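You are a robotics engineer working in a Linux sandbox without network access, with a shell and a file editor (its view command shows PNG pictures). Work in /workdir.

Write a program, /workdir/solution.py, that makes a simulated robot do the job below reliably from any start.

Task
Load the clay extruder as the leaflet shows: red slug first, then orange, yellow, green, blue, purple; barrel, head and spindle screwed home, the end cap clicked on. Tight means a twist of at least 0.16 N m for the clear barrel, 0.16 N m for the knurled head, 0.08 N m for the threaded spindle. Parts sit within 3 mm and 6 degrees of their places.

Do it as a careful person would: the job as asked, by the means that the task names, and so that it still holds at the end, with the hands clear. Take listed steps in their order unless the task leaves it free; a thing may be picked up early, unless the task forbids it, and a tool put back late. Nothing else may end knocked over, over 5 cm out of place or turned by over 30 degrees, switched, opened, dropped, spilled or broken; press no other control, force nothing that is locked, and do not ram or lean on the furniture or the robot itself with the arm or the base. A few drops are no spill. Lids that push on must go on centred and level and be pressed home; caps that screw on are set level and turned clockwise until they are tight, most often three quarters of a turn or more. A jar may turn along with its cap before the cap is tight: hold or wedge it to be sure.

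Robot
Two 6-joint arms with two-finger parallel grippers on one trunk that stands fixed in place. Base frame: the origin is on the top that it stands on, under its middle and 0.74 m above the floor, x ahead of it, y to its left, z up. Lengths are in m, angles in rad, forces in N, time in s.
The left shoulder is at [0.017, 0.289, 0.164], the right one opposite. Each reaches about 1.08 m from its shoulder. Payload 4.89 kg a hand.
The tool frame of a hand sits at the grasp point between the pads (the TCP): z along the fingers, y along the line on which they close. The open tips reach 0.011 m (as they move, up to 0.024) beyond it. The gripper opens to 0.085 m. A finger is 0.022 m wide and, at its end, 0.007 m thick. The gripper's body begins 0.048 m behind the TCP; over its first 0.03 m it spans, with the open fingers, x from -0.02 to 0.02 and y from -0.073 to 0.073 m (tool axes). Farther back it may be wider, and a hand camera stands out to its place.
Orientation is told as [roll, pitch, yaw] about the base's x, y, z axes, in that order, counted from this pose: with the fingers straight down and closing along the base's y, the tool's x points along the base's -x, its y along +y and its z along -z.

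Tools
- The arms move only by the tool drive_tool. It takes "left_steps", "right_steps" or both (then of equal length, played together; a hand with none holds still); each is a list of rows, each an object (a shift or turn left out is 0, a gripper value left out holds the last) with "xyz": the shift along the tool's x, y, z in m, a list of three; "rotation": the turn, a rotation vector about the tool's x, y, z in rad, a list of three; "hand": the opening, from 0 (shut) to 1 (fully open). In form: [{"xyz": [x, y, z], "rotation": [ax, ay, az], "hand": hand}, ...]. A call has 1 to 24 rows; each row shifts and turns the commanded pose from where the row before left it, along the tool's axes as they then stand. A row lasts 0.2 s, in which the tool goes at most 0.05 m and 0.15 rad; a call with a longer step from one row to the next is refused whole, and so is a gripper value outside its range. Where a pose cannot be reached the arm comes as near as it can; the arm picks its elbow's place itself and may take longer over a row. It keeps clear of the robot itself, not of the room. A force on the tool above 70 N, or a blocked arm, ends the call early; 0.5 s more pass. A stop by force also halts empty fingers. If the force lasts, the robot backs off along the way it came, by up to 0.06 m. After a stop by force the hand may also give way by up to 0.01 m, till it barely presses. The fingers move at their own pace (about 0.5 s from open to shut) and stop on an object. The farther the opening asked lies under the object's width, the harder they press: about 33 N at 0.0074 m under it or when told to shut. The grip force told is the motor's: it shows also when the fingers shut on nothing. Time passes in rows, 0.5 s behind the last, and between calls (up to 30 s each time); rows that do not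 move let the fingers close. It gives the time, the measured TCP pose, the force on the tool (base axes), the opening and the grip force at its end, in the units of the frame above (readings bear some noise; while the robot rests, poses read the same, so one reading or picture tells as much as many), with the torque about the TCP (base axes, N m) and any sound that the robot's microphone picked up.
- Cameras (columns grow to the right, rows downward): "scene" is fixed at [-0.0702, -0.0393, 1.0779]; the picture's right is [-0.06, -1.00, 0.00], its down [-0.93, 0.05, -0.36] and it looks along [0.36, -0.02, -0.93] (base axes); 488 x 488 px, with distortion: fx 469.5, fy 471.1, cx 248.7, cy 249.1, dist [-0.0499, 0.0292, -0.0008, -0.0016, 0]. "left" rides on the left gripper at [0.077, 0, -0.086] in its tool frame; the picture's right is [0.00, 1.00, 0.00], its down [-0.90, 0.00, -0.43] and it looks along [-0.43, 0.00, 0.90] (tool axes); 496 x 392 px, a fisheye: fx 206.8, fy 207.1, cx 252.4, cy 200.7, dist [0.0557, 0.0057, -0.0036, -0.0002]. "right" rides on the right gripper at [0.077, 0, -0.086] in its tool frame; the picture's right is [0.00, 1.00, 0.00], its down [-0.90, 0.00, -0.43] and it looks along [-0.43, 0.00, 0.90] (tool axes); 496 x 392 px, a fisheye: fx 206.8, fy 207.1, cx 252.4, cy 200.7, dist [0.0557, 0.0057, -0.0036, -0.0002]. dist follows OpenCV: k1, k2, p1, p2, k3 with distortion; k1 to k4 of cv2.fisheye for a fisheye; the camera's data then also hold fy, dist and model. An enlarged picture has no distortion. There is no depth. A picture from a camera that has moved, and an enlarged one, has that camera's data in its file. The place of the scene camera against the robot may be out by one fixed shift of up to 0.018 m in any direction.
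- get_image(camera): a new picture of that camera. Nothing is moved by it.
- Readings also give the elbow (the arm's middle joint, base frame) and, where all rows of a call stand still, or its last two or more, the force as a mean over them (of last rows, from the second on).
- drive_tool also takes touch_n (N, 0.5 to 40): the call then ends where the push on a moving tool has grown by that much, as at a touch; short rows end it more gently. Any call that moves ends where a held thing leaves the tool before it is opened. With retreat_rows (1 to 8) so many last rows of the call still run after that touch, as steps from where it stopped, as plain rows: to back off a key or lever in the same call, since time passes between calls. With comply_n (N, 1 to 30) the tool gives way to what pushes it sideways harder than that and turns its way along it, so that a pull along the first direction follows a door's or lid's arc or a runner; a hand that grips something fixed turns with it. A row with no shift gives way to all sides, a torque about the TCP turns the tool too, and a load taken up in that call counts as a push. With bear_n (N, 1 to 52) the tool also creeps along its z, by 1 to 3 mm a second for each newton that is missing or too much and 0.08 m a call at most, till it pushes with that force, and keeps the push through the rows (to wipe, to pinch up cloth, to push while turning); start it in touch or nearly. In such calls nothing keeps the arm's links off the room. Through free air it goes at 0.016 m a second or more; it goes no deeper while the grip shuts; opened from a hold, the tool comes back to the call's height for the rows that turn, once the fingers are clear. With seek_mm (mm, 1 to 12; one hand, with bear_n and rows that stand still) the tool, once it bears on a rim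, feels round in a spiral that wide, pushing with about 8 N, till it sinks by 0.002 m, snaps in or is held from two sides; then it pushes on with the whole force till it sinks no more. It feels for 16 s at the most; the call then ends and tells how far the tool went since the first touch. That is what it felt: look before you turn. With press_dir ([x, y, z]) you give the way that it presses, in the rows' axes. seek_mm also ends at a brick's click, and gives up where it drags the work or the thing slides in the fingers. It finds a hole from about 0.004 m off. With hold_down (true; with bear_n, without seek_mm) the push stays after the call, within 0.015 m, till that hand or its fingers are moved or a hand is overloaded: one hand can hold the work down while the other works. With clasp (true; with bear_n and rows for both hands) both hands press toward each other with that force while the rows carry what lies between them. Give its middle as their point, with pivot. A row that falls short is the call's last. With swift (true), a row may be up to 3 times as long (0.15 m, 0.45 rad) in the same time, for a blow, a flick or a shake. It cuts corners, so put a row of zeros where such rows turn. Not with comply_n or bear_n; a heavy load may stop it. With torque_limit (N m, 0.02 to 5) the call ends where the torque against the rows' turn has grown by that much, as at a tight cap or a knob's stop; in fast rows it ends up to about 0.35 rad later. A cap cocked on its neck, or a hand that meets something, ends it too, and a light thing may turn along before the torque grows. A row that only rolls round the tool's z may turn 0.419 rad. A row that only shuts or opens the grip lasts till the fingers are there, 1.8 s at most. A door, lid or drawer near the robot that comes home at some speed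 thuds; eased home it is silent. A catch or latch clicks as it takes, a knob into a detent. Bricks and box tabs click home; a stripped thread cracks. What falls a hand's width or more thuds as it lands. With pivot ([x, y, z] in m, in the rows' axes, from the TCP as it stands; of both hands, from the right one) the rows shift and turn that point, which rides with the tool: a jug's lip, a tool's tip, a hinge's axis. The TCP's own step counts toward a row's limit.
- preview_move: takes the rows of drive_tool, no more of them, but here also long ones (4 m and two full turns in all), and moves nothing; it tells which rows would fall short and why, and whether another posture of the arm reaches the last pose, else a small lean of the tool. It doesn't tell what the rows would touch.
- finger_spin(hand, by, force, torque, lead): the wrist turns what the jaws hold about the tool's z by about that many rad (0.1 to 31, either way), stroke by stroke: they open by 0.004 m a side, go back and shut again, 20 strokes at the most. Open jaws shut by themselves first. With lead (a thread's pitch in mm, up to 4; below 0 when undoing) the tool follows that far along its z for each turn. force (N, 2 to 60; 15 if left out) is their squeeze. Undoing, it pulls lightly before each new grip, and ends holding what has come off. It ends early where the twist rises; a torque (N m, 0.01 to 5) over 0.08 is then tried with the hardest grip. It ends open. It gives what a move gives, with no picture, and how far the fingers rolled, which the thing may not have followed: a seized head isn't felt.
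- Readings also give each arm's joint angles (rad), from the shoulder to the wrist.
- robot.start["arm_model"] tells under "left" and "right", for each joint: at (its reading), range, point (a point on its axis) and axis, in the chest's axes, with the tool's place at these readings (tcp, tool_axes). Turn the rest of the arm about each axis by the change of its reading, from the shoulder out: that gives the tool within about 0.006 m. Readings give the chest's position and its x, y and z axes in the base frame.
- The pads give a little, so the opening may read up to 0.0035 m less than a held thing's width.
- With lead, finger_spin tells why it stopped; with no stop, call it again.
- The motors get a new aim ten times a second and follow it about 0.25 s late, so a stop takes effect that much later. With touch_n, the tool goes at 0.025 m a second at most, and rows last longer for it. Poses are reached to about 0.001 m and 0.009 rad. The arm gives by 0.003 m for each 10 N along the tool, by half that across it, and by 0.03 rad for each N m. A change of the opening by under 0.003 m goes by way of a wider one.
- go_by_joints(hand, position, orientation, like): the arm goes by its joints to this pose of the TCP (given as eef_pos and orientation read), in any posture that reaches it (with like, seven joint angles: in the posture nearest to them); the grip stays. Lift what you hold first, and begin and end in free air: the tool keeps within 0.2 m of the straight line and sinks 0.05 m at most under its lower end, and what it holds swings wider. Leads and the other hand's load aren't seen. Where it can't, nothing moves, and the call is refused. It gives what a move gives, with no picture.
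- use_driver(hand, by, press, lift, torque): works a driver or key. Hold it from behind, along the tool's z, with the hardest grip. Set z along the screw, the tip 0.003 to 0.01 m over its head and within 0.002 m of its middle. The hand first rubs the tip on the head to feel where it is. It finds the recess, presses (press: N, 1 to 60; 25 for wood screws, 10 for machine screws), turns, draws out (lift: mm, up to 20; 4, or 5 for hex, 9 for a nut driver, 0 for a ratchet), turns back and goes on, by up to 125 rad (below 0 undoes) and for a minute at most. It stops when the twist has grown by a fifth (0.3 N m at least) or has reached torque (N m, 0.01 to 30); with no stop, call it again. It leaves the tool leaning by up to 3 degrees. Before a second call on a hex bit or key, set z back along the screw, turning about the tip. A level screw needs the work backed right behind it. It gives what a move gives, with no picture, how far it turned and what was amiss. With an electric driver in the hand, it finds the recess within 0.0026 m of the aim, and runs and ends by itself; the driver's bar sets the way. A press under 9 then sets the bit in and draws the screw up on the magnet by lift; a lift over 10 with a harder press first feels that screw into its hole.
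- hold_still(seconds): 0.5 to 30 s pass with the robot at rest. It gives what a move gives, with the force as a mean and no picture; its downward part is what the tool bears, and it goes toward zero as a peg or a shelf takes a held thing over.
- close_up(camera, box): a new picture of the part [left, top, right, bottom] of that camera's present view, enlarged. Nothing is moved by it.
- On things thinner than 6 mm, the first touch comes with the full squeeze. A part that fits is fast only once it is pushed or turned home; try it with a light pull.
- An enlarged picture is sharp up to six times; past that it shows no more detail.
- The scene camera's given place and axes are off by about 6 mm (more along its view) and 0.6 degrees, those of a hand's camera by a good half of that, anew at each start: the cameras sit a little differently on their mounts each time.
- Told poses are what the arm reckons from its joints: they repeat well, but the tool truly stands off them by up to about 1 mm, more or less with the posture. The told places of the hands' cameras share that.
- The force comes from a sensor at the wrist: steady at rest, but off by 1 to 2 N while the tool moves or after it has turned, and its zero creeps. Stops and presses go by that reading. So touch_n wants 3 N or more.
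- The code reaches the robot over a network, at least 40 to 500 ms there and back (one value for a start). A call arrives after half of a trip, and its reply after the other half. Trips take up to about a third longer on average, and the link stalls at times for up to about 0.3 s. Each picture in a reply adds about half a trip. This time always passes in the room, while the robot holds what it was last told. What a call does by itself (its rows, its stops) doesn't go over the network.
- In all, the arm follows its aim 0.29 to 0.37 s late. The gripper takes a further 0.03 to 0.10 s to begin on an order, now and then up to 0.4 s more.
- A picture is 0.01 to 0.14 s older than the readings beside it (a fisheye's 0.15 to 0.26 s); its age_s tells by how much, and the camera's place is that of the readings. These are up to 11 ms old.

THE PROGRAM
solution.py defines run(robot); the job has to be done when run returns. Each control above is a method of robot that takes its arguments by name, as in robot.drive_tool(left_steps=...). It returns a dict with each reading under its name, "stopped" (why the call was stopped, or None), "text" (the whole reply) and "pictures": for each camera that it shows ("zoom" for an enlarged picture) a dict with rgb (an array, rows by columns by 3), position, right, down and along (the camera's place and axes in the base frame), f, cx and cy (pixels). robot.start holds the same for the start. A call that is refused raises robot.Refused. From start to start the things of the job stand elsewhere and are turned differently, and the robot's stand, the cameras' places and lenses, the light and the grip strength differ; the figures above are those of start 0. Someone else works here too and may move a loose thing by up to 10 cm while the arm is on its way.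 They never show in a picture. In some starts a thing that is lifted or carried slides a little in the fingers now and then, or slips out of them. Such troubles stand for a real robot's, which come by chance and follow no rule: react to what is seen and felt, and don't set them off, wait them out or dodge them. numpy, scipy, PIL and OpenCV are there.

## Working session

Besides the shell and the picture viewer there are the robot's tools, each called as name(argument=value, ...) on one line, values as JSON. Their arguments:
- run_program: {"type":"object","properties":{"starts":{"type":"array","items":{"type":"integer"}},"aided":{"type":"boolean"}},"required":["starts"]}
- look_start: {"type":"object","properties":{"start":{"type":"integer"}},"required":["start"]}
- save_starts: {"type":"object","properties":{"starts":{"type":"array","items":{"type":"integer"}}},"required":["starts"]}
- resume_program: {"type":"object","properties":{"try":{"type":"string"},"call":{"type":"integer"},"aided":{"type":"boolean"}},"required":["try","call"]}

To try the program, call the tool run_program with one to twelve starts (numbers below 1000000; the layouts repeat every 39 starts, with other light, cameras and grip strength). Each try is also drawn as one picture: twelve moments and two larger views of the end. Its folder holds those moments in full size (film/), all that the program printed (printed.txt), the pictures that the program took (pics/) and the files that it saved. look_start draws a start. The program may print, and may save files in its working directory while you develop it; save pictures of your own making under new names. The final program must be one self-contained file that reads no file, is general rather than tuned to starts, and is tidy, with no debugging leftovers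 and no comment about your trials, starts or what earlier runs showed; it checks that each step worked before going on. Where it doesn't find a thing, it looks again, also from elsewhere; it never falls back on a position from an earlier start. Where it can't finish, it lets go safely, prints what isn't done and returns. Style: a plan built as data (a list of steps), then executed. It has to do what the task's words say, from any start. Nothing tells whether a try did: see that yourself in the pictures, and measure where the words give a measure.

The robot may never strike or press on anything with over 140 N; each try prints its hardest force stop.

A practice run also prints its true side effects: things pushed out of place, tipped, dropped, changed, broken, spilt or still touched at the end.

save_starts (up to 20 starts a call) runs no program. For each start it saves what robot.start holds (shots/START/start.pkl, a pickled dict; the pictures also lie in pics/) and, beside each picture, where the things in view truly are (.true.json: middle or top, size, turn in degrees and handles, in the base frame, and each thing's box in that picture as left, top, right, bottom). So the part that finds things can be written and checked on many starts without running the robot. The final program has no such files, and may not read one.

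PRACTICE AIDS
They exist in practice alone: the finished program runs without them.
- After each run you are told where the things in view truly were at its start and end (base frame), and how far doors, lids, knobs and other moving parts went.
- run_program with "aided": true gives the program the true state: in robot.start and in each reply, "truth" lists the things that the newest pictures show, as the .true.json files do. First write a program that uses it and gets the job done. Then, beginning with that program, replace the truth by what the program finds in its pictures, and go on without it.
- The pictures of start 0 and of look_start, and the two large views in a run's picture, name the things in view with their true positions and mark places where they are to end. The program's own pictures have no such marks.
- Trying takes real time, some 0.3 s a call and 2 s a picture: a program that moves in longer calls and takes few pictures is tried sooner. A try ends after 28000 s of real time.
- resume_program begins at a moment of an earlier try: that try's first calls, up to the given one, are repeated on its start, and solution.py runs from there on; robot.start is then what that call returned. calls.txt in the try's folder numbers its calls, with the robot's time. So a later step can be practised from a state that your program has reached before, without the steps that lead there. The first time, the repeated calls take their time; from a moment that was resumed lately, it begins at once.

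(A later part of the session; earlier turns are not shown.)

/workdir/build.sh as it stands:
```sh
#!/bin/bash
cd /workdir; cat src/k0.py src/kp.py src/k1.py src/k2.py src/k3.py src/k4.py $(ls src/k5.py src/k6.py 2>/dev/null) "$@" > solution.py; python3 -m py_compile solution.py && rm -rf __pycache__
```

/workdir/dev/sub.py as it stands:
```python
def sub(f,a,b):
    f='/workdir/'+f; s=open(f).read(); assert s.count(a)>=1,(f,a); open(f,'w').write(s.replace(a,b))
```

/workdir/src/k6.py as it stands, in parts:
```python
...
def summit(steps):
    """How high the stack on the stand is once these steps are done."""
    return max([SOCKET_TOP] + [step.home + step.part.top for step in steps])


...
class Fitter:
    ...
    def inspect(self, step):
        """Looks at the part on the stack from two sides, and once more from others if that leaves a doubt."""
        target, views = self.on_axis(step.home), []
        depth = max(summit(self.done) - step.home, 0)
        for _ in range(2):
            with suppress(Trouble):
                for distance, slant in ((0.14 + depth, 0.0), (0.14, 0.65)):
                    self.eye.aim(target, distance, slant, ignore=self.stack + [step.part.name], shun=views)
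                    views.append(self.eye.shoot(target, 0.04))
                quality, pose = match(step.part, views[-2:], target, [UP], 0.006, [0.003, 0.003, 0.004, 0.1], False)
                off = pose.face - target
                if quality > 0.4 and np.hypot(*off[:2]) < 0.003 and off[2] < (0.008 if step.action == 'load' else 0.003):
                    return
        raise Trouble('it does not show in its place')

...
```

```bash
cd /workdir && sed -n '/DONE find the spindle/,$p' runs/041_start64/log.txt | cut -c1-200
```

```text
 997.6 DONE find the spindle call 83 cpu 36
1011.5   examine end cap pic 29 q 0.72 [ 0.3347 -0.4115  0.0092] err [ 1.4 -0.4 -0.4] tilt 85/90 z [-0.003, 0.021]
1016.2   glance end cap pic 30 q 0.82 moved [-0.4 -0.1 -0. ] before err [ 1.4 -0.4 -0.4] tilt 85/90 z [-0.003, 0.021] | after err [ 1.6 -0.8 -0.5] til
1023.9   picked end cap call 101 square False held [0.0031 0.     0.0177] lean 1.569 op 0.0176 F [-1.0, -0.3, -0.7]
1031.7    call 103 drive_tool [ 0.3376 -0.4287  0.022 ] F [-0.3, -0.9, 0.8] op 0.0176 stopped in row 17 : TOUCH; 
1031.7   lowered call 103 face-rests -2.1 xy [-0.1 -0. ]
1034.5   set down call 105 [ 0.3267 -0.4699  0.0478]
1041.9   examine end cap pic 32 q 0.88 [ 0.3408 -0.4249  0.015 ] err [-0.2  0.1 -0.5] tilt 0/0 z [0.0, 0.015]
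1045.3   glance end cap pic 33 q 0.81 moved [-0.1  0.1 -0. ] before err [-0.2  0.1 -0.5] tilt 0/0 z [0.0, 0.015] | after err [ 0.   0.  -0.5] til
1052.9   picked end cap call 120 square True held [ 0.0002 -0.      0.014 ] lean -0.007 op 0.0181 F [0.2, -0.2, -0.5]
1054.0   inhand end cap pic 34 err [-0.3  0.2 -0.4] tilt 0/0 z [0.05, 0.065]
1059.2    call 124 drive_tool [ 0.3406 -0.4202  0.0289] F [-1.1, 0.3, 1.6] op 0.0181 stopped in row 15 : TOUCH; 
1059.2   lowered call 124 face-rests -0.1 xy [ 0.6 -0.2]
1062.1   set down call 126 [ 0.3399 -0.4199  0.0792]
1062.1 DONE refetch the end cap call 126 cpu 41
```

```bash
cd /workdir && python3 - <<'E'
exec(open('dev/sub.py').read())
sub('src/k6.py','''        depth = max(summit(self.done) - step.home, 0)
''','''        depth, proud = max(summit(self.done) - step.home, 0), 0.008 if step.action == 'load' else 0.003
''')
sub('src/k6.py','''off[2] < (0.008 if step.action == 'load' else 0.003):''','''off[2] < proud:''')
E
rm -rf src_bak4; cp -r src src_bak4; ./build.sh dev/log.py; awk 'length>120' src/*.py; cat sm.py; df -h /workdir | tail -1
```

```text
import sys,re,glob
import numpy as np
for r in sys.argv[1:]:
  for d in sorted(glob.glob('/workdir/runs/'+r+'*'),key=lambda d:int(d.split('start')[-1])):
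    L=open(d+'/log.txt').read().split('\n'); print('==',d[14:],L[-2][:60])
    for l in L[:-2]:
        show='PRINT' in l or 'FAILED' in l or ('MOVED' in l and not re.search(r'-> \[[^\]]*, 0\.(0[7-9]|1)\d*\] 0$',l)) or ('call' in l and 'drive_tool' in l and 'TOUCH' not in l and 'thud' not in l)
        if 'examine' in l: show=0.45<float(re.search(r'q ([\d.]+)',l).group(1))<0.64
        if 'inhand' in l:
            m=re.search(r'err \[([^\]]*)\] tilt (\d+)/(\d+)',l)
            if m and (np.abs(np.array(m.group(1).split(),float)).max()>2.2 or int(m.group(3))>2): show=True
        if 'glance' in l and float(re.search(r'q ([\d.]+)',l).group(1))<0.55: show=True
        if 'lowered' in l and abs(float(re.search(r'rests (\S+)',l).group(1)))>2.0: show=True
        if 'inspect' in l:
            m=re.search(r'q ([\d.]+) off \[([^\]]*)\]',l); o=np.array(m.group(2).split(),float)
            if float(m.group(1))<0.52 or np.abs(o[:2]).max()>2 or o[2]>1.6: show=True
        if show: print(re.sub(' +',' ',l)[:230])
/dev/vda        252G  3.5G   78G   5% /
```

run_program(starts=[40,123,127,130,131,133,134,135,136,137,140,141], aided=true)

```text
start 40: the program ran to its end; ended at 1467 s after 806 calls; force stops 0; side effects: none; picture: runs/042_start40/film.png
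truly, at the start (base frame, m): brass die middle [0.364, 0.114, 0.006], turned 26.0 degrees; seal ring middle [0.377, -0.01, 0.004], turned 129.0 degrees; red clay slug middle [0.152, -0.298, 0.009], turned 87.0 degrees; orange clay slug middle [0.253, -0.436, 0.006], turned 64.0 degrees; yellow clay slug middle [0.125, -0.152, 0.006], turned 129.0 degrees; green clay slug middle [0.518, -0.289, 0.006], turned 54.0 degrees; blue clay slug middle [0.145, -0.089, 0.006], turned -102.0 degrees; purple clay slug middle [0.396, -0.076, 0.006], turned 83.0 degrees; white piston middle [0.377, 0.228, 0.008], turned 106.0 degrees; hand wheel middle [0.422, -0.172, 0.006], turned -80.0 degrees; clear barrel middle [0.034, -0.129, 0.056], turned -43.0 degrees; knurled head middle [0.202, 0.084, 0.011], turned 71.0 degrees; threaded spindle middle [0.331, -0.24, 0.058], turned -105.0 degrees; teal end cap middle [0.081, 0.098, 0.008], turned -154.0 degrees; extruder leaflet middle [0.572, -0.043, 0.133], turned -91.0 degrees; drilled pine block middle [0.331, -0.24, 0.018], turned -105.0 degrees
truly, at the end (base frame, m): brass die middle [0.26, -0.05, 0.065], turned 20.0 degrees; seal ring middle [0.26, -0.05, 0.066], turned 129.0 degrees; red clay slug middle [0.261, -0.05, 0.076], turned 56.0 degrees; orange clay slug middle [0.26, -0.051, 0.088], turned 131.0 degrees; yellow clay slug middle [0.26, -0.05, 0.1], turned -38.0 degrees; green clay slug middle [0.26, -0.051, 0.112], turned 100.0 degrees; blue clay slug middle [0.259, -0.05, 0.124], turned -109.0 degrees; purple clay slug middle [0.26, -0.05, 0.136], turned 97.0 degrees; white piston middle [0.26, -0.05, 0.15], turned 89.0 degrees; hand wheel middle [0.26, -0.05, 0.25], turned -50.0 degrees; clear barrel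 middle [0.26, -0.05, 0.108], turned -72.0 degrees; knurled head middle [0.26, -0.05, 0.164], turned 55.0 degrees; threaded spindle middle [0.26, -0.05, 0.213], turned -72.0 degrees; teal end cap middle [0.26, -0.05, 0.264], turned 176.0 degrees; extruder leaflet middle [0.572, -0.043, 0.133], turned -91.0 degrees; drilled pine block middle [0.331, -0.24, 0.018], turned -105.0 degrees
seat the die: the fingers missed the die
load the yellow slug: it slipped out of the fingers
The extruder is loaded.

start 123: the program ran to its end; ended at 1005 s after 570 calls; force stops 0; side effects: none; picture: runs/042_start123/film.png
truly, at the start (base frame, m): brass die middle [0.142, 0.225, 0.006], turned -173.0 degrees; seal ring middle [0.426, 0.326, 0.004], turned -146.0 degrees; red clay slug middle [0.412, -0.036, 0.006], turned -7.0 degrees; orange clay slug middle [0.209, -0.095, 0.006], turned -58.0 degrees; yellow clay slug middle [0.522, -0.344, 0.006], turned -131.0 degrees; green clay slug middle [0.332, -0.01, 0.014], turned -42.0 degrees; blue clay slug middle [0.253, 0.053, 0.006], turned 19.0 degrees; purple clay slug middle [0.43, -0.33, 0.006], turned 120.0 degrees; white piston middle [0.143, -0.077, 0.008], turned 153.0 degrees; hand wheel middle [0.314, -0.453, 0.006], turned -142.0 degrees; clear barrel middle [0.441, -0.109, 0.056], turned -37.0 degrees; knurled head middle [0.334, 0.122, 0.011], turned -175.0 degrees; threaded spindle middle [0.445, -0.193, 0.058], turned -106.0 degrees; teal end cap middle [0.195, 0.106, 0.008], turned -92.0 degrees; extruder leaflet middle [0.614, -0.05, 0.133], turned -90.0 degrees; drilled pine block middle [0.445, -0.193, 0.018], turned -106.0 degrees
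truly, at the end (base frame, m): seal ring middle [0.311, -0.05, 0.066], turned -161.0 degrees; red clay slug middle [0.311, -0.05, 0.076], turned -5.0 degrees; orange clay slug middle [0.31, -0.049, 0.088], turned -58.0 degrees; yellow clay slug middle [0.31, -0.05, 0.1], turned -85.0 degrees; green clay slug middle [0.309, -0.05, 0.112], turned -42.0 degrees; blue clay slug middle [0.309, -0.05, 0.124], turned 8.0 degrees; purple clay slug middle [0.31, -0.05, 0.136], turned 165.0 degrees; hand wheel middle [0.31, -0.05, 0.25], turned -65.0 degrees; clear barrel middle [0.31, -0.05, 0.108], turned -23.0 degrees; knurled head middle [0.31, -0.05, 0.164], turned 160.0 degrees; threaded spindle middle [0.31, -0.05, 0.213], turned -82.0 degrees; teal end cap middle [0.31, -0.05, 0.264], turned -78.0 degrees; drilled pine block middle [0.445, -0.193, 0.018], turned -106.0 degrees; extruder leaflet middle [0.614, -0.05, 0.133], turned -90.0 degrees; white glazed tile middle [0.28, -0.25, 0.003], turned -90.0 degrees
screw on the head: the head is no longer where it was
The extruder is loaded.

start 127: the program ran to its end; ended at 1306 s after 651 calls; force stops 0; side effects: none; picture: runs/042_start127/film.png
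truly, at the start (base frame, m): brass die middle [0.199, -0.198, 0.006], turned -144.0 degrees; seal ring middle [0.338, 0.207, 0.004], turned -114.0 degrees; red clay slug middle [0.261, -0.026, 0.006], turned 0.0 degrees; orange clay slug middle [0.439, -0.338, 0.006], turned -117.0 degrees; yellow clay slug middle [0.223, -0.507, 0.006], turned 103.0 degrees; green clay slug middle [0.067, -0.208, 0.006], turned -151.0 degrees; blue clay slug middle [0.179, -0.368, 0.006], turned 128.0 degrees; purple clay slug middle [0.369, -0.032, 0.006], turned 121.0 degrees; white piston middle [0.405, -0.082, 0.008], turned -25.0 degrees; hand wheel middle [0.384, -0.405, 0.006], turned -172.0 degrees; clear barrel middle [0.128, -0.081, 0.056], turned 20.0 degrees; knurled head middle [0.314, 0.007, 0.011], turned -74.0 degrees; threaded spindle middle [0.441, -0.23, 0.058], turned -72.0 degrees; teal end cap middle [0.362, 0.057, 0.008], turned -84.0 degrees; extruder leaflet middle [0.596, -0.217, 0.133], turned -90.0 degrees; drilled pine block middle [0.441, -0.23, 0.018], turned -72.0 degrees
truly, at the end (base frame, m): brass die middle [0.31, -0.149, 0.065], turned -144.0 degrees; seal ring middle [0.31, -0.149, 0.066], turned -143.0 degrees; red clay slug middle [0.311, -0.15, 0.076], turned -20.0 degrees; orange clay slug middle [0.309, -0.149, 0.088], turned -88.0 degrees; yellow clay slug middle [0.31, -0.15, 0.1], turned 135.0 degrees; blue clay slug middle [0.309, -0.149, 0.124], turned 174.0 degrees; purple clay slug middle [0.31, -0.149, 0.136], turned 106.0 degrees; white piston middle [0.31, -0.149, 0.15], turned -21.0 degrees; hand wheel middle [0.311, -0.15, 0.25], turned -127.0 degrees; clear barrel middle [0.31, -0.15, 0.108], turned -11.0 degrees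; knurled head middle [0.31, -0.15, 0.164], turned -89.0 degrees; threaded spindle middle [0.31, -0.15, 0.213], turned -63.0 degrees; teal end cap middle [0.31, -0.15, 0.264], turned -99.0 degrees; drilled pine block middle [0.441, -0.23, 0.018], turned -72.0 degrees; extruder leaflet middle [0.596, -0.217, 0.133], turned -90.0 degrees; white glazed tile middle [0.28, -0.35, 0.003], turned -90.0 degrees
seat the die: the fingers missed the die
screw on the spindle: it slipped out of the fingers
The extruder is loaded.

start 130: the program ran to its end; ended at 1230 s after 621 calls; force stops 0; side effects: none; picture: runs/042_start130/film.png
truly, at the start (base frame, m): brass die middle [0.263, 0.076, 0.006], turned -155.0 degrees; seal ring middle [0.41, 0.086, 0.004], turned -88.0 degrees; red clay slug middle [0.295, -0.483, 0.006], turned 87.0 degrees; orange clay slug middle [0.223, -0.18, 0.006], turned 18.0 degrees; yellow clay slug middle [0.436, -0.084, 0.006], turned 62.0 degrees; green clay slug middle [0.362, -0.176, 0.006], turned -170.0 degrees; blue clay slug middle [0.34, -0.457, 0.006], turned -70.0 degrees; purple clay slug middle [0.165, -0.153, 0.006], turned 88.0 degrees; white piston middle [0.188, -0.086, 0.008], turned -26.0 degrees; hand wheel middle [0.425, -0.311, 0.006], turned -27.0 degrees; clear barrel middle [0.331, 0.049, 0.056], turned 142.0 degrees; knurled head middle [0.379, 0.226, 0.011], turned 54.0 degrees; threaded spindle middle [0.416, -0.196, 0.058], turned -88.0 degrees; teal end cap middle [0.217, 0.116, 0.008], turned -25.0 degrees; extruder leaflet middle [0.602, -0.082, 0.133], turned -88.0 degrees; drilled pine block middle [0.416, -0.196, 0.018], turned -88.0 degrees
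truly, at the end (base frame, m): brass die middle [0.31, -0.1, 0.065], turned -170.0 degrees; seal ring middle [0.31, -0.1, 0.066], turned -103.0 degrees; red clay slug middle [0.31, -0.1, 0.076], turned 167.0 degrees; orange clay slug middle [0.31, -0.099, 0.088], turned 17.0 degrees; yellow clay slug middle [0.31, -0.1, 0.1], turned 59.0 degrees; green clay slug middle [0.309, -0.099, 0.112], turned -164.0 degrees; blue clay slug middle [0.309, -0.099, 0.124], turned -2.0 degrees; purple clay slug middle [0.31, -0.099, 0.136], turned 79.0 degrees; white piston middle [0.31, -0.099, 0.15], turned -44.0 degrees; hand wheel middle [0.31, -0.1, 0.25], turned -1.0 degrees; clear barrel middle [0.31, -0.1, 0.108], turned 127.0 degrees; knurled head middle [0.31, -0.1, 0.164], turned 41.0 degrees; threaded spindle middle [0.31, -0.1, 0.213], turned -72.0 degrees; teal end cap middle [0.31, -0.1, 0.264], turned -55.0 degrees; drilled pine block middle [0.416, -0.196, 0.018], turned -88.0 degrees; extruder leaflet middle [0.602, -0.082, 0.133], turned -88.0 degrees
make room for the end cap: the fingers missed the end cap
The extruder is loaded.

start 131: the program ran to its end; ended at 1293 s after 641 calls; force stops 0; side effects: none; picture: runs/042_start131/film.png
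truly, at the start (base frame, m): brass die middle [0.375, 0.084, 0.006], turned 35.0 degrees; seal ring middle [0.249, -0.001, 0.004], turned 43.0 degrees; red clay slug middle [0.024, -0.21, 0.006], turned 140.0 degrees; orange clay slug middle [0.131, -0.029, 0.006], turned -73.0 degrees; yellow clay slug middle [0.278, -0.363, 0.006], turned -39.0 degrees; green clay slug middle [0.079, -0.279, 0.006], turned 151.0 degrees; blue clay slug middle [0.296, 0.006, 0.006], turned -173.0 degrees; purple clay slug middle [0.046, -0.125, 0.006], turned 88.0 degrees; white piston middle [0.007, 0.123, 0.008], turned -17.0 degrees; hand wheel middle [0.354, -0.41, 0.006], turned 166.0 degrees; clear barrel middle [0.289, -0.205, 0.056], turned 50.0 degrees; knurled head middle [0.29, -0.128, 0.011], turned -2.0 degrees; threaded spindle middle [0.364, -0.161, 0.058], turned -108.0 degrees; teal end cap middle [0.186, 0.009, 0.008], turned -169.0 degrees; extruder leaflet middle [0.51, -0.094, 0.133], turned -90.0 degrees; drilled pine block middle [0.364, -0.161, 0.018], turned -108.0 degrees
truly, at the end (base frame, m): brass die middle [0.21, -0.1, 0.065], turned 35.0 degrees; seal ring middle [0.211, -0.1, 0.066], turned 43.0 degrees; orange clay slug middle [0.21, -0.1, 0.088], turned -83.0 degrees; yellow clay slug middle [0.21, -0.099, 0.1], turned 23.0 degrees; blue clay slug middle [0.21, -0.099, 0.124], turned -176.0 degrees; hand wheel middle [0.21, -0.1, 0.25], turned -119.0 degrees; clear barrel middle [0.21, -0.1, 0.108], turned 80.0 degrees; knurled head middle [0.21, -0.1, 0.164], turned -52.0 degrees; threaded spindle middle [0.21, -0.1, 0.213], turned -90.0 degrees; teal end cap middle [0.21, -0.1, 0.264], turned 176.0 degrees; drilled pine block middle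 [0.364, -0.161, 0.018], turned -108.0 degrees; extruder leaflet middle [0.51, -0.094, 0.133], turned -90.0 degrees; white glazed tile middle [0.18, -0.3, 0.003], turned -90.0 degrees
load the piston: the fingers missed the piston
The extruder is loaded.

start 133: the program ran to its end; ended at 1055 s after 597 calls; force stops 0; side effects: none; picture: runs/042_start133/film.png
truly, at the start (base frame, m): brass die middle [0.194, -0.071, 0.006], turned 107.0 degrees; seal ring middle [0.192, -0.18, 0.004], turned -41.0 degrees; red clay slug middle [0.457, -0.081, 0.006], turned 145.0 degrees; orange clay slug middle [0.235, -0.123, 0.006], turned 65.0 degrees; yellow clay slug middle [0.269, -0.485, 0.006], turned -31.0 degrees; green clay slug middle [0.062, -0.164, 0.006], turned -4.0 degrees; blue clay slug middle [0.237, 0.056, 0.006], turned -45.0 degrees; purple clay slug middle [0.335, -0.406, 0.009], turned -163.0 degrees; white piston middle [0.423, 0.178, 0.008], turned -151.0 degrees; hand wheel middle [0.405, -0.334, 0.006], turned -87.0 degrees; clear barrel middle [0.429, -0.142, 0.056], turned 8.0 degrees; knurled head middle [0.18, 0.009, 0.011], turned -33.0 degrees; threaded spindle middle [0.425, -0.241, 0.058], turned -67.0 degrees; teal end cap middle [0.32, 0.026, 0.008], turned -136.0 degrees; extruder leaflet middle [0.614, -0.1, 0.133], turned -90.0 degrees; drilled pine block middle [0.425, -0.241, 0.018], turned -67.0 degrees
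truly, at the end (base frame, m): brass die middle [0.31, -0.1, 0.065], turned 93.0 degrees; seal ring middle [0.311, -0.1, 0.066], turned -41.0 degrees; red clay slug middle [0.31, -0.1, 0.076], turned 142.0 degrees; orange clay slug middle [0.31, -0.099, 0.088], turned 65.0 degrees; yellow clay slug middle [0.31, -0.099, 0.1], turned 49.0 degrees; green clay slug middle [0.31, -0.099, 0.112], turned -41.0 degrees; blue clay slug middle [0.309, -0.1, 0.124], turned -58.0 degrees; purple clay slug middle [0.31, -0.099, 0.136], turned -81.0 degrees; white piston middle [0.31, -0.099, 0.15], turned -166.0 degrees; hand wheel middle [0.311, -0.1, 0.25], turned -43.0 degrees; clear barrel middle [0.31, -0.1, 0.108], turned 23.0 degrees; knurled head middle [0.31, -0.1, 0.164], turned -56.0 degrees; threaded spindle middle [0.31, -0.1, 0.213], turned -36.0 degrees; teal end cap middle [0.31, -0.1, 0.264], turned -151.0 degrees; drilled pine block middle [0.425, -0.241, 0.018], turned -67.0 degrees; extruder leaflet middle [0.614, -0.1, 0.133], turned -90.0 degrees
screw on the head: the head is no longer where it was
The extruder is loaded.

start 134: the program ran to its end; ended at 932 s after 478 calls; force stops 0; side effects: none; picture: runs/042_start134/film.png
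truly, at the start (base frame, m): brass die middle [0.122, 0.177, 0.006], turned 89.0 degrees; seal ring middle [0.398, -0.071, 0.004], turned -72.0 degrees; red clay slug middle [0.464, -0.329, 0.006], turned 143.0 degrees; orange clay slug middle [0.255, 0.051, 0.006], turned -107.0 degrees; yellow clay slug middle [0.149, -0.164, 0.012], turned -117.0 degrees; green clay slug middle [0.301, -0.215, 0.006], turned 79.0 degrees; blue clay slug middle [0.209, 0.008, 0.006], turned -179.0 degrees; purple clay slug middle [0.112, -0.06, 0.006], turned -34.0 degrees; white piston middle [0.332, 0.074, 0.008], turned -92.0 degrees; hand wheel middle [0.325, -0.493, 0.006], turned 68.0 degrees; clear barrel middle [0.204, -0.103, 0.056], turned 61.0 degrees; knurled head middle [0.426, 0.208, 0.011], turned -118.0 degrees; threaded spindle middle [0.456, -0.156, 0.058], turned -72.0 degrees; teal end cap middle [0.27, 0.173, 0.008], turned -165.0 degrees; extruder leaflet middle [0.607, -0.15, 0.133], turned -89.0 degrees; drilled pine block middle [0.456, -0.156, 0.018], turned -72.0 degrees
truly, at the end (base frame, m): seal ring middle [0.31, -0.1, 0.066], turned -71.0 degrees; red clay slug middle [0.31, -0.099, 0.076], turned -177.0 degrees; orange clay slug middle [0.311, -0.1, 0.088], turned -121.0 degrees; green clay slug middle [0.31, -0.1, 0.112], turned 87.0 degrees; blue clay slug middle [0.31, -0.1, 0.124], turned 166.0 degrees; white piston middle [0.31, -0.1, 0.15], turned -108.0 degrees; hand wheel middle [0.31, -0.1, 0.25], turned 142.0 degrees; clear barrel middle [0.31, -0.1, 0.108], turned 46.0 degrees; knurled head middle [0.31, -0.1, 0.164], turned -135.0 degrees; threaded spindle middle [0.31, -0.1, 0.213], turned -60.0 degrees; teal end cap middle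 [0.31, -0.1, 0.264], turned 166.0 degrees; drilled pine block middle [0.456, -0.156, 0.018], turned -72.0 degrees; extruder leaflet middle [0.607, -0.15, 0.133], turned -89.0 degrees; white glazed tile middle [0.162, -0.246, 0.003], turned -105.0 degrees
The extruder is loaded.

start 135: the program ran to its end; ended at 1217 s after 585 calls; force stops 0; side effects: none; picture: runs/042_start135/film.png
truly, at the start (base frame, m): brass die middle [0.304, 0.155, 0.006], turned -70.0 degrees; seal ring middle [0.253, 0.106, 0.004], turned -88.0 degrees; red clay slug middle [0.189, -0.181, 0.006], turned 100.0 degrees; orange clay slug middle [0.185, -0.137, 0.006], turned -104.0 degrees; yellow clay slug middle [0.225, -0.079, 0.006], turned -37.0 degrees; green clay slug middle [0.411, -0.336, 0.006], turned -14.0 degrees; blue clay slug middle [0.085, -0.258, 0.006], turned 20.0 degrees; purple clay slug middle [0.451, -0.391, 0.006], turned 160.0 degrees; white piston middle [0.425, -0.038, 0.008], turned -161.0 degrees; hand wheel middle [0.305, -0.465, 0.006], turned -63.0 degrees; clear barrel middle [0.197, 0.247, 0.056], turned -55.0 degrees; knurled head middle [0.352, 0.053, 0.011], turned 151.0 degrees; threaded spindle middle [0.399, -0.183, 0.058], turned -123.0 degrees; teal end cap middle [0.254, -0.012, 0.008], turned 58.0 degrees; extruder leaflet middle [0.574, -0.101, 0.133], turned -90.0 degrees; drilled pine block middle [0.399, -0.183, 0.018], turned -123.0 degrees
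truly, at the end (base frame, m): brass die middle [0.31, -0.099, 0.065], turned -100.0 degrees; seal ring middle [0.31, -0.1, 0.066], turned -118.0 degrees; red clay slug middle [0.309, -0.099, 0.076], turned 107.0 degrees; orange clay slug middle [0.309, -0.099, 0.088], turned -110.0 degrees; yellow clay slug middle [0.31, -0.1, 0.1], turned -42.0 degrees; green clay slug middle [0.309, -0.1, 0.112], turned 38.0 degrees; blue clay slug middle [0.309, -0.1, 0.124], turned -3.0 degrees; purple clay slug middle [0.31, -0.1, 0.136], turned -160.0 degrees; white piston middle [0.309, -0.1, 0.15], turned -164.0 degrees; hand wheel middle [0.31, -0.1, 0.25], turned -6.0 degrees; clear barrel middle [0.31, -0.1, 0.108], turned -83.0 degrees; knurled head middle [0.31, -0.1, 0.164], turned 139.0 degrees; threaded spindle middle [0.31, -0.1, 0.213], turned -107.0 degrees; teal end cap middle [0.31, -0.1, 0.264], turned 28.0 degrees; extruder leaflet middle [0.574, -0.101, 0.133], turned -90.0 degrees; drilled pine block middle [0.399, -0.183, 0.018], turned -123.0 degrees
seat the die: it does not bear where it should
The extruder is loaded.

start 136: the program ran to its end; ended at 1174 s after 560 calls; force stops 0; side effects: none; picture: runs/042_start136/film.png
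truly, at the start (base frame, m): brass die middle [0.257, -0.097, 0.006], turned -127.0 degrees; seal ring middle [0.185, 0.065, 0.004], turned -17.0 degrees; red clay slug middle [0.351, 0.059, 0.006], turned -89.0 degrees; orange clay slug middle [0.407, -0.048, 0.006], turned 106.0 degrees; yellow clay slug middle [0.169, -0.061, 0.006], turned -40.0 degrees; green clay slug middle [0.407, -0.371, 0.006], turned 125.0 degrees; blue clay slug middle [0.369, -0.035, 0.011], turned -7.0 degrees; purple clay slug middle [0.252, -0.165, 0.006], turned -10.0 degrees; white piston middle [0.404, 0.047, 0.008], turned 36.0 degrees; hand wheel middle [0.319, -0.485, 0.006], turned -82.0 degrees; clear barrel middle [0.193, -0.133, 0.056], turned 125.0 degrees; knurled head middle [0.254, 0.122, 0.011], turned 149.0 degrees; threaded spindle middle [0.391, -0.184, 0.058], turned -52.0 degrees; teal end cap middle [0.246, -0.02, 0.008], turned 26.0 degrees; extruder leaflet middle [0.591, -0.15, 0.133], turned -88.0 degrees; drilled pine block middle [0.391, -0.184, 0.018], turned -52.0 degrees
truly, at the end (base frame, m): brass die middle [0.31, -0.1, 0.065], turned -134.0 degrees; seal ring middle [0.309, -0.1, 0.066], turned -46.0 degrees; red clay slug middle [0.31, -0.1, 0.076], turned -98.0 degrees; orange clay slug middle [0.311, -0.1, 0.088], turned 102.0 degrees; yellow clay slug middle [0.309, -0.1, 0.1], turned -52.0 degrees; green clay slug middle [0.31, -0.1, 0.112], turned 162.0 degrees; blue clay slug middle [0.31, -0.099, 0.124], turned -11.0 degrees; purple clay slug middle [0.309, -0.1, 0.136], turned -8.0 degrees; white piston middle [0.31, -0.099, 0.15], turned 19.0 degrees; hand wheel middle [0.31, -0.1, 0.25], turned -8.0 degrees; clear barrel middle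 [0.31, -0.1, 0.108], turned 125.0 degrees; knurled head middle [0.31, -0.1, 0.164], turned 109.0 degrees; threaded spindle middle [0.31, -0.1, 0.213], turned -34.0 degrees; teal end cap middle [0.31, -0.1, 0.264], turned -3.0 degrees; drilled pine block middle [0.391, -0.184, 0.018], turned -52.0 degrees; extruder leaflet middle [0.591, -0.15, 0.133], turned -88.0 degrees
seat the die: the die is no longer where it was
The extruder is loaded.

start 137: the program ran to its end; ended at 1194 s after 631 calls; force stops 0; side effects: none; picture: runs/042_start137/film.png
truly, at the start (base frame, m): brass die middle [0.075, 0.103, 0.006], turned -26.0 degrees; seal ring middle [0.098, -0.054, 0.004], turned -50.0 degrees; red clay slug middle [0.273, -0.117, 0.01], turned 155.0 degrees; orange clay slug middle [0.212, -0.394, 0.006], turned -130.0 degrees; yellow clay slug middle [0.451, -0.284, 0.006], turned -166.0 degrees; green clay slug middle [0.327, 0.038, 0.006], turned 46.0 degrees; blue clay slug middle [0.095, -0.277, 0.006], turned -46.0 degrees; purple clay slug middle [0.478, -0.327, 0.006], turned 106.0 degrees; white piston middle [0.201, 0.13, 0.008], turned -133.0 degrees; hand wheel middle [0.055, -0.204, 0.006], turned -131.0 degrees; clear barrel middle [0.215, 0.2, 0.056], turned 78.0 degrees; knurled head middle [0.354, 0.309, 0.011], turned -100.0 degrees; threaded spindle middle [0.388, -0.208, 0.058], turned -83.0 degrees; teal end cap middle [0.394, 0.133, 0.008], turned 24.0 degrees; extruder leaflet middle [0.556, -0.046, 0.133], turned -90.0 degrees; drilled pine block middle [0.388, -0.208, 0.018], turned -83.0 degrees
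truly, at the end (base frame, m): brass die middle [0.26, -0.05, 0.065], turned -56.0 degrees; seal ring middle [0.26, -0.05, 0.066], turned -73.0 degrees; red clay slug middle [0.26, -0.05, 0.076], turned -171.0 degrees; orange clay slug middle [0.26, -0.05, 0.088], turned -72.0 degrees; yellow clay slug middle [0.261, -0.05, 0.1], turned -127.0 degrees; green clay slug middle [0.261, -0.05, 0.112], turned 44.0 degrees; blue clay slug middle [0.26, -0.049, 0.124], turned -43.0 degrees; purple clay slug middle [0.26, -0.05, 0.136], turned 156.0 degrees; white piston middle [0.259, -0.05, 0.15], turned -147.0 degrees; hand wheel middle [0.26, -0.05, 0.25], turned -149.0 degrees; clear barrel middle [0.26, -0.05, 0.108], turned 63.0 degrees; knurled head middle [0.26, -0.05, 0.164], turned -116.0 degrees; threaded spindle middle [0.26, -0.05, 0.213], turned -48.0 degrees; teal end cap middle [0.26, -0.05, 0.264], turned 25.0 degrees; drilled pine block middle [0.388, -0.208, 0.018], turned -83.0 degrees; extruder leaflet middle [0.556, -0.046, 0.133], turned -90.0 degrees
seat the seal ring: it slipped out of the fingers
The extruder is loaded.

start 140: the program ran to its end; ended at 1167 s after 558 calls; force stops 0; side effects: none; picture: runs/042_start140/film.png
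truly, at the start (base frame, m): brass die middle [0.235, 0.126, 0.006], turned 178.0 degrees; seal ring middle [0.292, 0.141, 0.004], turned 77.0 degrees; red clay slug middle [0.164, -0.2, 0.006], turned -64.0 degrees; orange clay slug middle [0.214, 0.051, 0.006], turned -83.0 degrees; yellow clay slug middle [0.436, -0.398, 0.006], turned -80.0 degrees; green clay slug middle [0.319, -0.434, 0.006], turned 49.0 degrees; blue clay slug middle [0.27, -0.279, 0.012], turned 21.0 degrees; purple clay slug middle [0.495, -0.331, 0.006], turned 49.0 degrees; white piston middle [0.419, 0.046, 0.008], turned 79.0 degrees; hand wheel middle [0.431, -0.33, 0.006], turned -98.0 degrees; clear barrel middle [0.404, -0.087, 0.056], turned 1.0 degrees; knurled head middle [0.275, 0.017, 0.011], turned 148.0 degrees; threaded spindle middle [0.426, -0.252, 0.058], turned -73.0 degrees; teal end cap middle [0.369, 0.054, 0.008], turned 160.0 degrees; extruder leaflet middle [0.59, -0.066, 0.133], turned -88.0 degrees; drilled pine block middle [0.426, -0.252, 0.018], turned -73.0 degrees
truly, at the end (base frame, m): brass die middle [0.31, -0.1, 0.065], turned 148.0 degrees; seal ring middle [0.31, -0.1, 0.066], turned 62.0 degrees; red clay slug middle [0.309, -0.1, 0.076], turned -55.0 degrees; orange clay slug middle [0.31, -0.099, 0.088], turned -107.0 degrees; yellow clay slug middle [0.31, -0.099, 0.1], turned -38.0 degrees; green clay slug middle [0.309, -0.099, 0.112], turned 106.0 degrees; blue clay slug middle [0.31, -0.1, 0.124], turned 54.0 degrees; purple clay slug middle [0.309, -0.1, 0.136], turned 90.0 degrees; white piston middle [0.31, -0.099, 0.15], turned 80.0 degrees; hand wheel middle [0.311, -0.1, 0.25], turned -53.0 degrees; clear barrel middle [0.31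, -0.1, 0.108], turned 1.0 degrees; knurled head middle [0.31, -0.1, 0.164], turned 126.0 degrees; threaded spindle middle [0.31, -0.1, 0.213], turned -45.0 degrees; teal end cap middle [0.31, -0.1, 0.264], turned 130.0 degrees; drilled pine block middle [0.426, -0.252, 0.018], turned -73.0 degrees; extruder leaflet middle [0.59, -0.066, 0.133], turned -88.0 degrees
screw on the head: the head is no longer where it was
The extruder is loaded.

start 141: the program ran to its end; ended at 940 s after 491 calls; force stops 0; side effects: none; picture: runs/042_start141/film.png
truly, at the start (base frame, m): brass die middle [0.396, 0.036, 0.006], turned -113.0 degrees; red clay slug middle [0.132, -0.244, 0.006], turned -80.0 degrees; orange clay slug middle [0.15, -0.036, 0.006], turned 7.0 degrees; yellow clay slug middle [0.368, -0.305, 0.006], turned 103.0 degrees; green clay slug middle [0.323, -0.44, 0.006], turned -38.0 degrees; blue clay slug middle [0.287, -0.239, 0.012], turned -55.0 degrees; purple clay slug middle [0.417, -0.16, 0.006], turned -35.0 degrees; white piston middle [0.259, 0.177, 0.008], turned -86.0 degrees; hand wheel middle [0.374, -0.038, 0.006], turned -122.0 degrees; clear barrel middle [0.282, 0.086, 0.056], turned -27.0 degrees; knurled head middle [0.39, 0.173, 0.011], turned 94.0 degrees; threaded spindle middle [0.35, -0.188, 0.058], turned -95.0 degrees; teal end cap middle [0.342, 0.063, 0.008], turned -11.0 degrees; extruder leaflet middle [0.546, 0.012, 0.133], turned -90.0 degrees; drilled pine block middle [0.35, -0.188, 0.018], turned -95.0 degrees; white glazed tile middle [0.231, -0.255, 0.003], turned -91.0 degrees
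truly, at the end (base frame, m): brass die middle [0.26, -0.049, 0.065], turned -113.0 degrees; seal ring middle [0.049, 0.289, 0.004], turned 51.0 degrees; red clay slug middle [0.12, -0.16, 0.006], turned -65.0 degrees; orange clay slug middle [0.15, -0.036, 0.006], turned 7.0 degrees; yellow clay slug middle [0.368, -0.305, 0.006], turned 103.0 degrees; green clay slug middle [0.323, -0.44, 0.006], turned -38.0 degrees; blue clay slug middle [0.287, -0.239, 0.012], turned -55.0 degrees; purple clay slug middle [0.417, -0.16, 0.006], turned -35.0 degrees; white piston middle [0.259, 0.177, 0.008], turned -86.0 degrees; hand wheel middle [0.16, -0.101, 0.006], turned -107.0 degrees; clear barrel middle [0.282, 0.086, 0.056], turned -27.0 degrees; knurled head middle [0.39, 0.173, 0.011], turned 94.0 degrees; threaded spindle middle [0.35, -0.188, 0.058], turned -95.0 degrees; teal end cap middle [0.321, 0.2, 0.008], turned -1.0 degrees; gear cover middle [0.23, 0.38, 0.013], turned -90.0 degrees; thumb nut middle [0.195, 0.457, 0.009], turned 90.0 degrees
make room for the end cap: the fingers missed the end cap
seat the seal ring: the arm stopped on its way
seat the seal ring: the fingers met something on the way to the seal ring
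seat the seal ring: the fingers met something on the way to the seal ring
seat the seal ring: no way to grip the seal ring
seat the seal ring: the arm stopped on its way
seat the seal ring: the arm stopped on its way
Not done: seat the seal ring, screw on the barrel, load the red slug, load the orange slug, load the yellow slug, load the green slug, load the blue slug, load the purple slug, load the piston, tamp the piston, screw on the head, screw on the spindle, seat the hand wheel, click on the end cap
```

```bash
cd /workdir && python3 sm.py 042 | cut -c1-210
```

```text
== 042_start40 1466.7 PRINT The extruder is loaded.
 314.4 PRINT seat the die: the fingers missed the die
 320.9 MOVED brass die [0.364, 0.114, 0.006] -> [0.323, 0.15, 0.006] 0
 608.5 PRINT load the yellow slug: it slipped out of the fingers
 651.4 inhand yellow slug pic 82 err [0.8 0.7 0.6] tilt 0/180 z [0.17, 0.183]
 951.7 examine spindle pic 114 q 0.60 [ 0.3312 -0.2402 0.0884] err [ 0. -0.6 -0.1] tilt 0/0 z [0.006, 0.109]
1059.5 examine spindle pic 129 q 0.55 [ 0.3311 -0.2403 0.0894] err [-0.3 -0.1 0.9] tilt 0/0 z [0.006, 0.109]
== 042_start123 1005.2 PRINT The extruder is loaded.
 671.5 MOVED knurled head [0.334, 0.122, 0.011] -> [0.286, 0.092, 0.011] 0
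 671.5 glance head pic 87 q 0.02 moved [6.3 4.2 0. ] before err [47.5 29.9 0. ] tilt 0/0 z [0.0, 0.022] | after err [44.1 36.6 0. ] til
 671.5 PRINT screw on the head: the head is no longer where it was
== 042_start127 1305.2 PRINT The extruder is loaded.
 257.3 lowered call 128 face-rests 2.4 xy [-0.2 0.3]
 361.3 PRINT seat the die: the fingers missed the die
 369.0 MOVED brass die [0.199, -0.198, 0.006] -> [0.196, -0.105, 0.006] 0
1083.8 call 559 drive_tool [ 0.4409 -0.2302 0.1515] F [-0.4, 0.5, -0.5] op 0.0 stopped in row 5 : the held thing left the tool; the commanded pose is now the measured one
1083.8 PRINT screw on the spindle: it slipped out of the fingers
== 042_start130 1229.6 PRINT The extruder is loaded.
 301.4 PRINT make room for the end cap: the fingers missed the end cap
 309.0 MOVED teal end cap [0.217, 0.116, 0.008] -> [0.169, 0.202, 0.008] 0
== 042_start131 1292.9 PRINT The extruder is loaded.
 861.1 PRINT load the piston: the fingers missed the piston
 868.6 MOVED white piston [0.26, 0.12, 0.008] -> [0.216, 0.162, 0.008] 0
== 042_start133 1054.8 PRINT The extruder is loaded.
 724.1 MOVED knurled head [0.18, 0.009, 0.011] -> [0.205, 0.068, 0.011] 0
 724.1 glance head pic 96 q 0.01 moved [0.4 5.6 0. ] before err [-24.9 -59.4 0. ] tilt 0/0 z [0.0, 0.022] | after err [-21.3 -55.2 0. ] 
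 724.1 PRINT screw on the head: the head is no longer where it was
== 042_start134  931.7 PRINT The extruder is loaded.
== 042_start135 1215.9 PRINT The extruder is loaded.
 276.9 inhand die pic 30 err [ 0.3 -0.7 2.8] tilt 0/0 z [0.066, 0.078]
 286.9 call 145 drive_tool [ 0.3104 -0.1011 0.0902] F [-0.9, 1.7, 0.0] op 0.0212 the right tool went since the first touch: [0.0004, -0.0015, 0.0002] | stopped in row 3 : it sank and bears again, or is held fro
 286.9 lowered call 145 face-rests 2.9 xy [ 0.2 -0.9]
 286.9 PRINT seat the die: it does not bear where it should
 299.6 lowered call 151 face-rests 2.6 xy [0.4 0.8]
== 042_start136 1173.3 PRINT The extruder is loaded.
 138.4 examine spindle pic 20 q 0.49 [ 0.3136 -0.0994 0.0614] err [-77.4 84.4 -27.1] tilt 0/0 z [0.006, 0.109]
 278.3 MOVED brass die [0.257, -0.097, 0.006] -> [0.246, -0.033, 0.006] 0
 278.3 glance die pic 37 q 0.03 moved [ 2.8 2.1 -0. ] before err [ 11.1 -64. -0.5] tilt 0/0 z [0.0, 0.011] | after err [ 8.6 -61.6 -0.5] 
 278.3 PRINT seat the die: the die is no longer where it was
== 042_start137 1193.5 PRINT The extruder is loaded.
 145.9 lowered call 74 face-rests 2.3 xy [ 0.5 -0.5]
 367.8 call 214 drive_tool [ 0.1621 -0.0015 0.0498] F [-0.8, 0.0, 0.8] op 0.0 stopped in row 8 : the held thing left the tool; the commanded pose is now the measured one
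 367.8 PRINT seat the seal ring: it slipped out of the fingers
== 042_start140 1165.9 PRINT The extruder is loaded.
 790.6 MOVED knurled head [0.275, 0.017, 0.011] -> [0.34, -0.005, 0.011] 0
 790.6 glance head pic 84 q 0.01 moved [ 7.4 -0.5 0. ] before err [-65.4 21.4 0. ] tilt 0/0 z [0.0, 0.022] | after err [-72.7 22.8 0. ] 
 790.6 PRINT screw on the head: the head is no longer where it was
== 042_start141  939.9 PRINT Not done: seat the seal ring, screw on the barr
 229.2 PRINT make room for the end cap: the fingers missed the end cap
 236.8 MOVED teal end cap [0.342, 0.063, 0.008] -> [0.355, 0.0, 0.008] 0
 332.6 PRINT seat the seal ring: the arm stopped on its way
 356.2 PRINT seat the seal ring: the fingers met something on the way to the seal ring
 386.1 PRINT seat the seal ring: the fingers met something on the way to the seal ring
 655.1 examine seal ring pic 85 q 0.49 [ 0.2369 -0.0606 -0.0056] 
 666.9 examine seal ring pic 87 q 0.47 [ 0.2245 -0.0653 0.0091] 
 685.6 PRINT seat the seal ring: no way to grip the seal ring
 918.0 PRINT seat the seal ring: the arm stopped on its way
 935.8 PRINT seat the seal ring: the arm stopped on its way
 939.9 FAILED seat the seal ring call 491 cpu 196
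```

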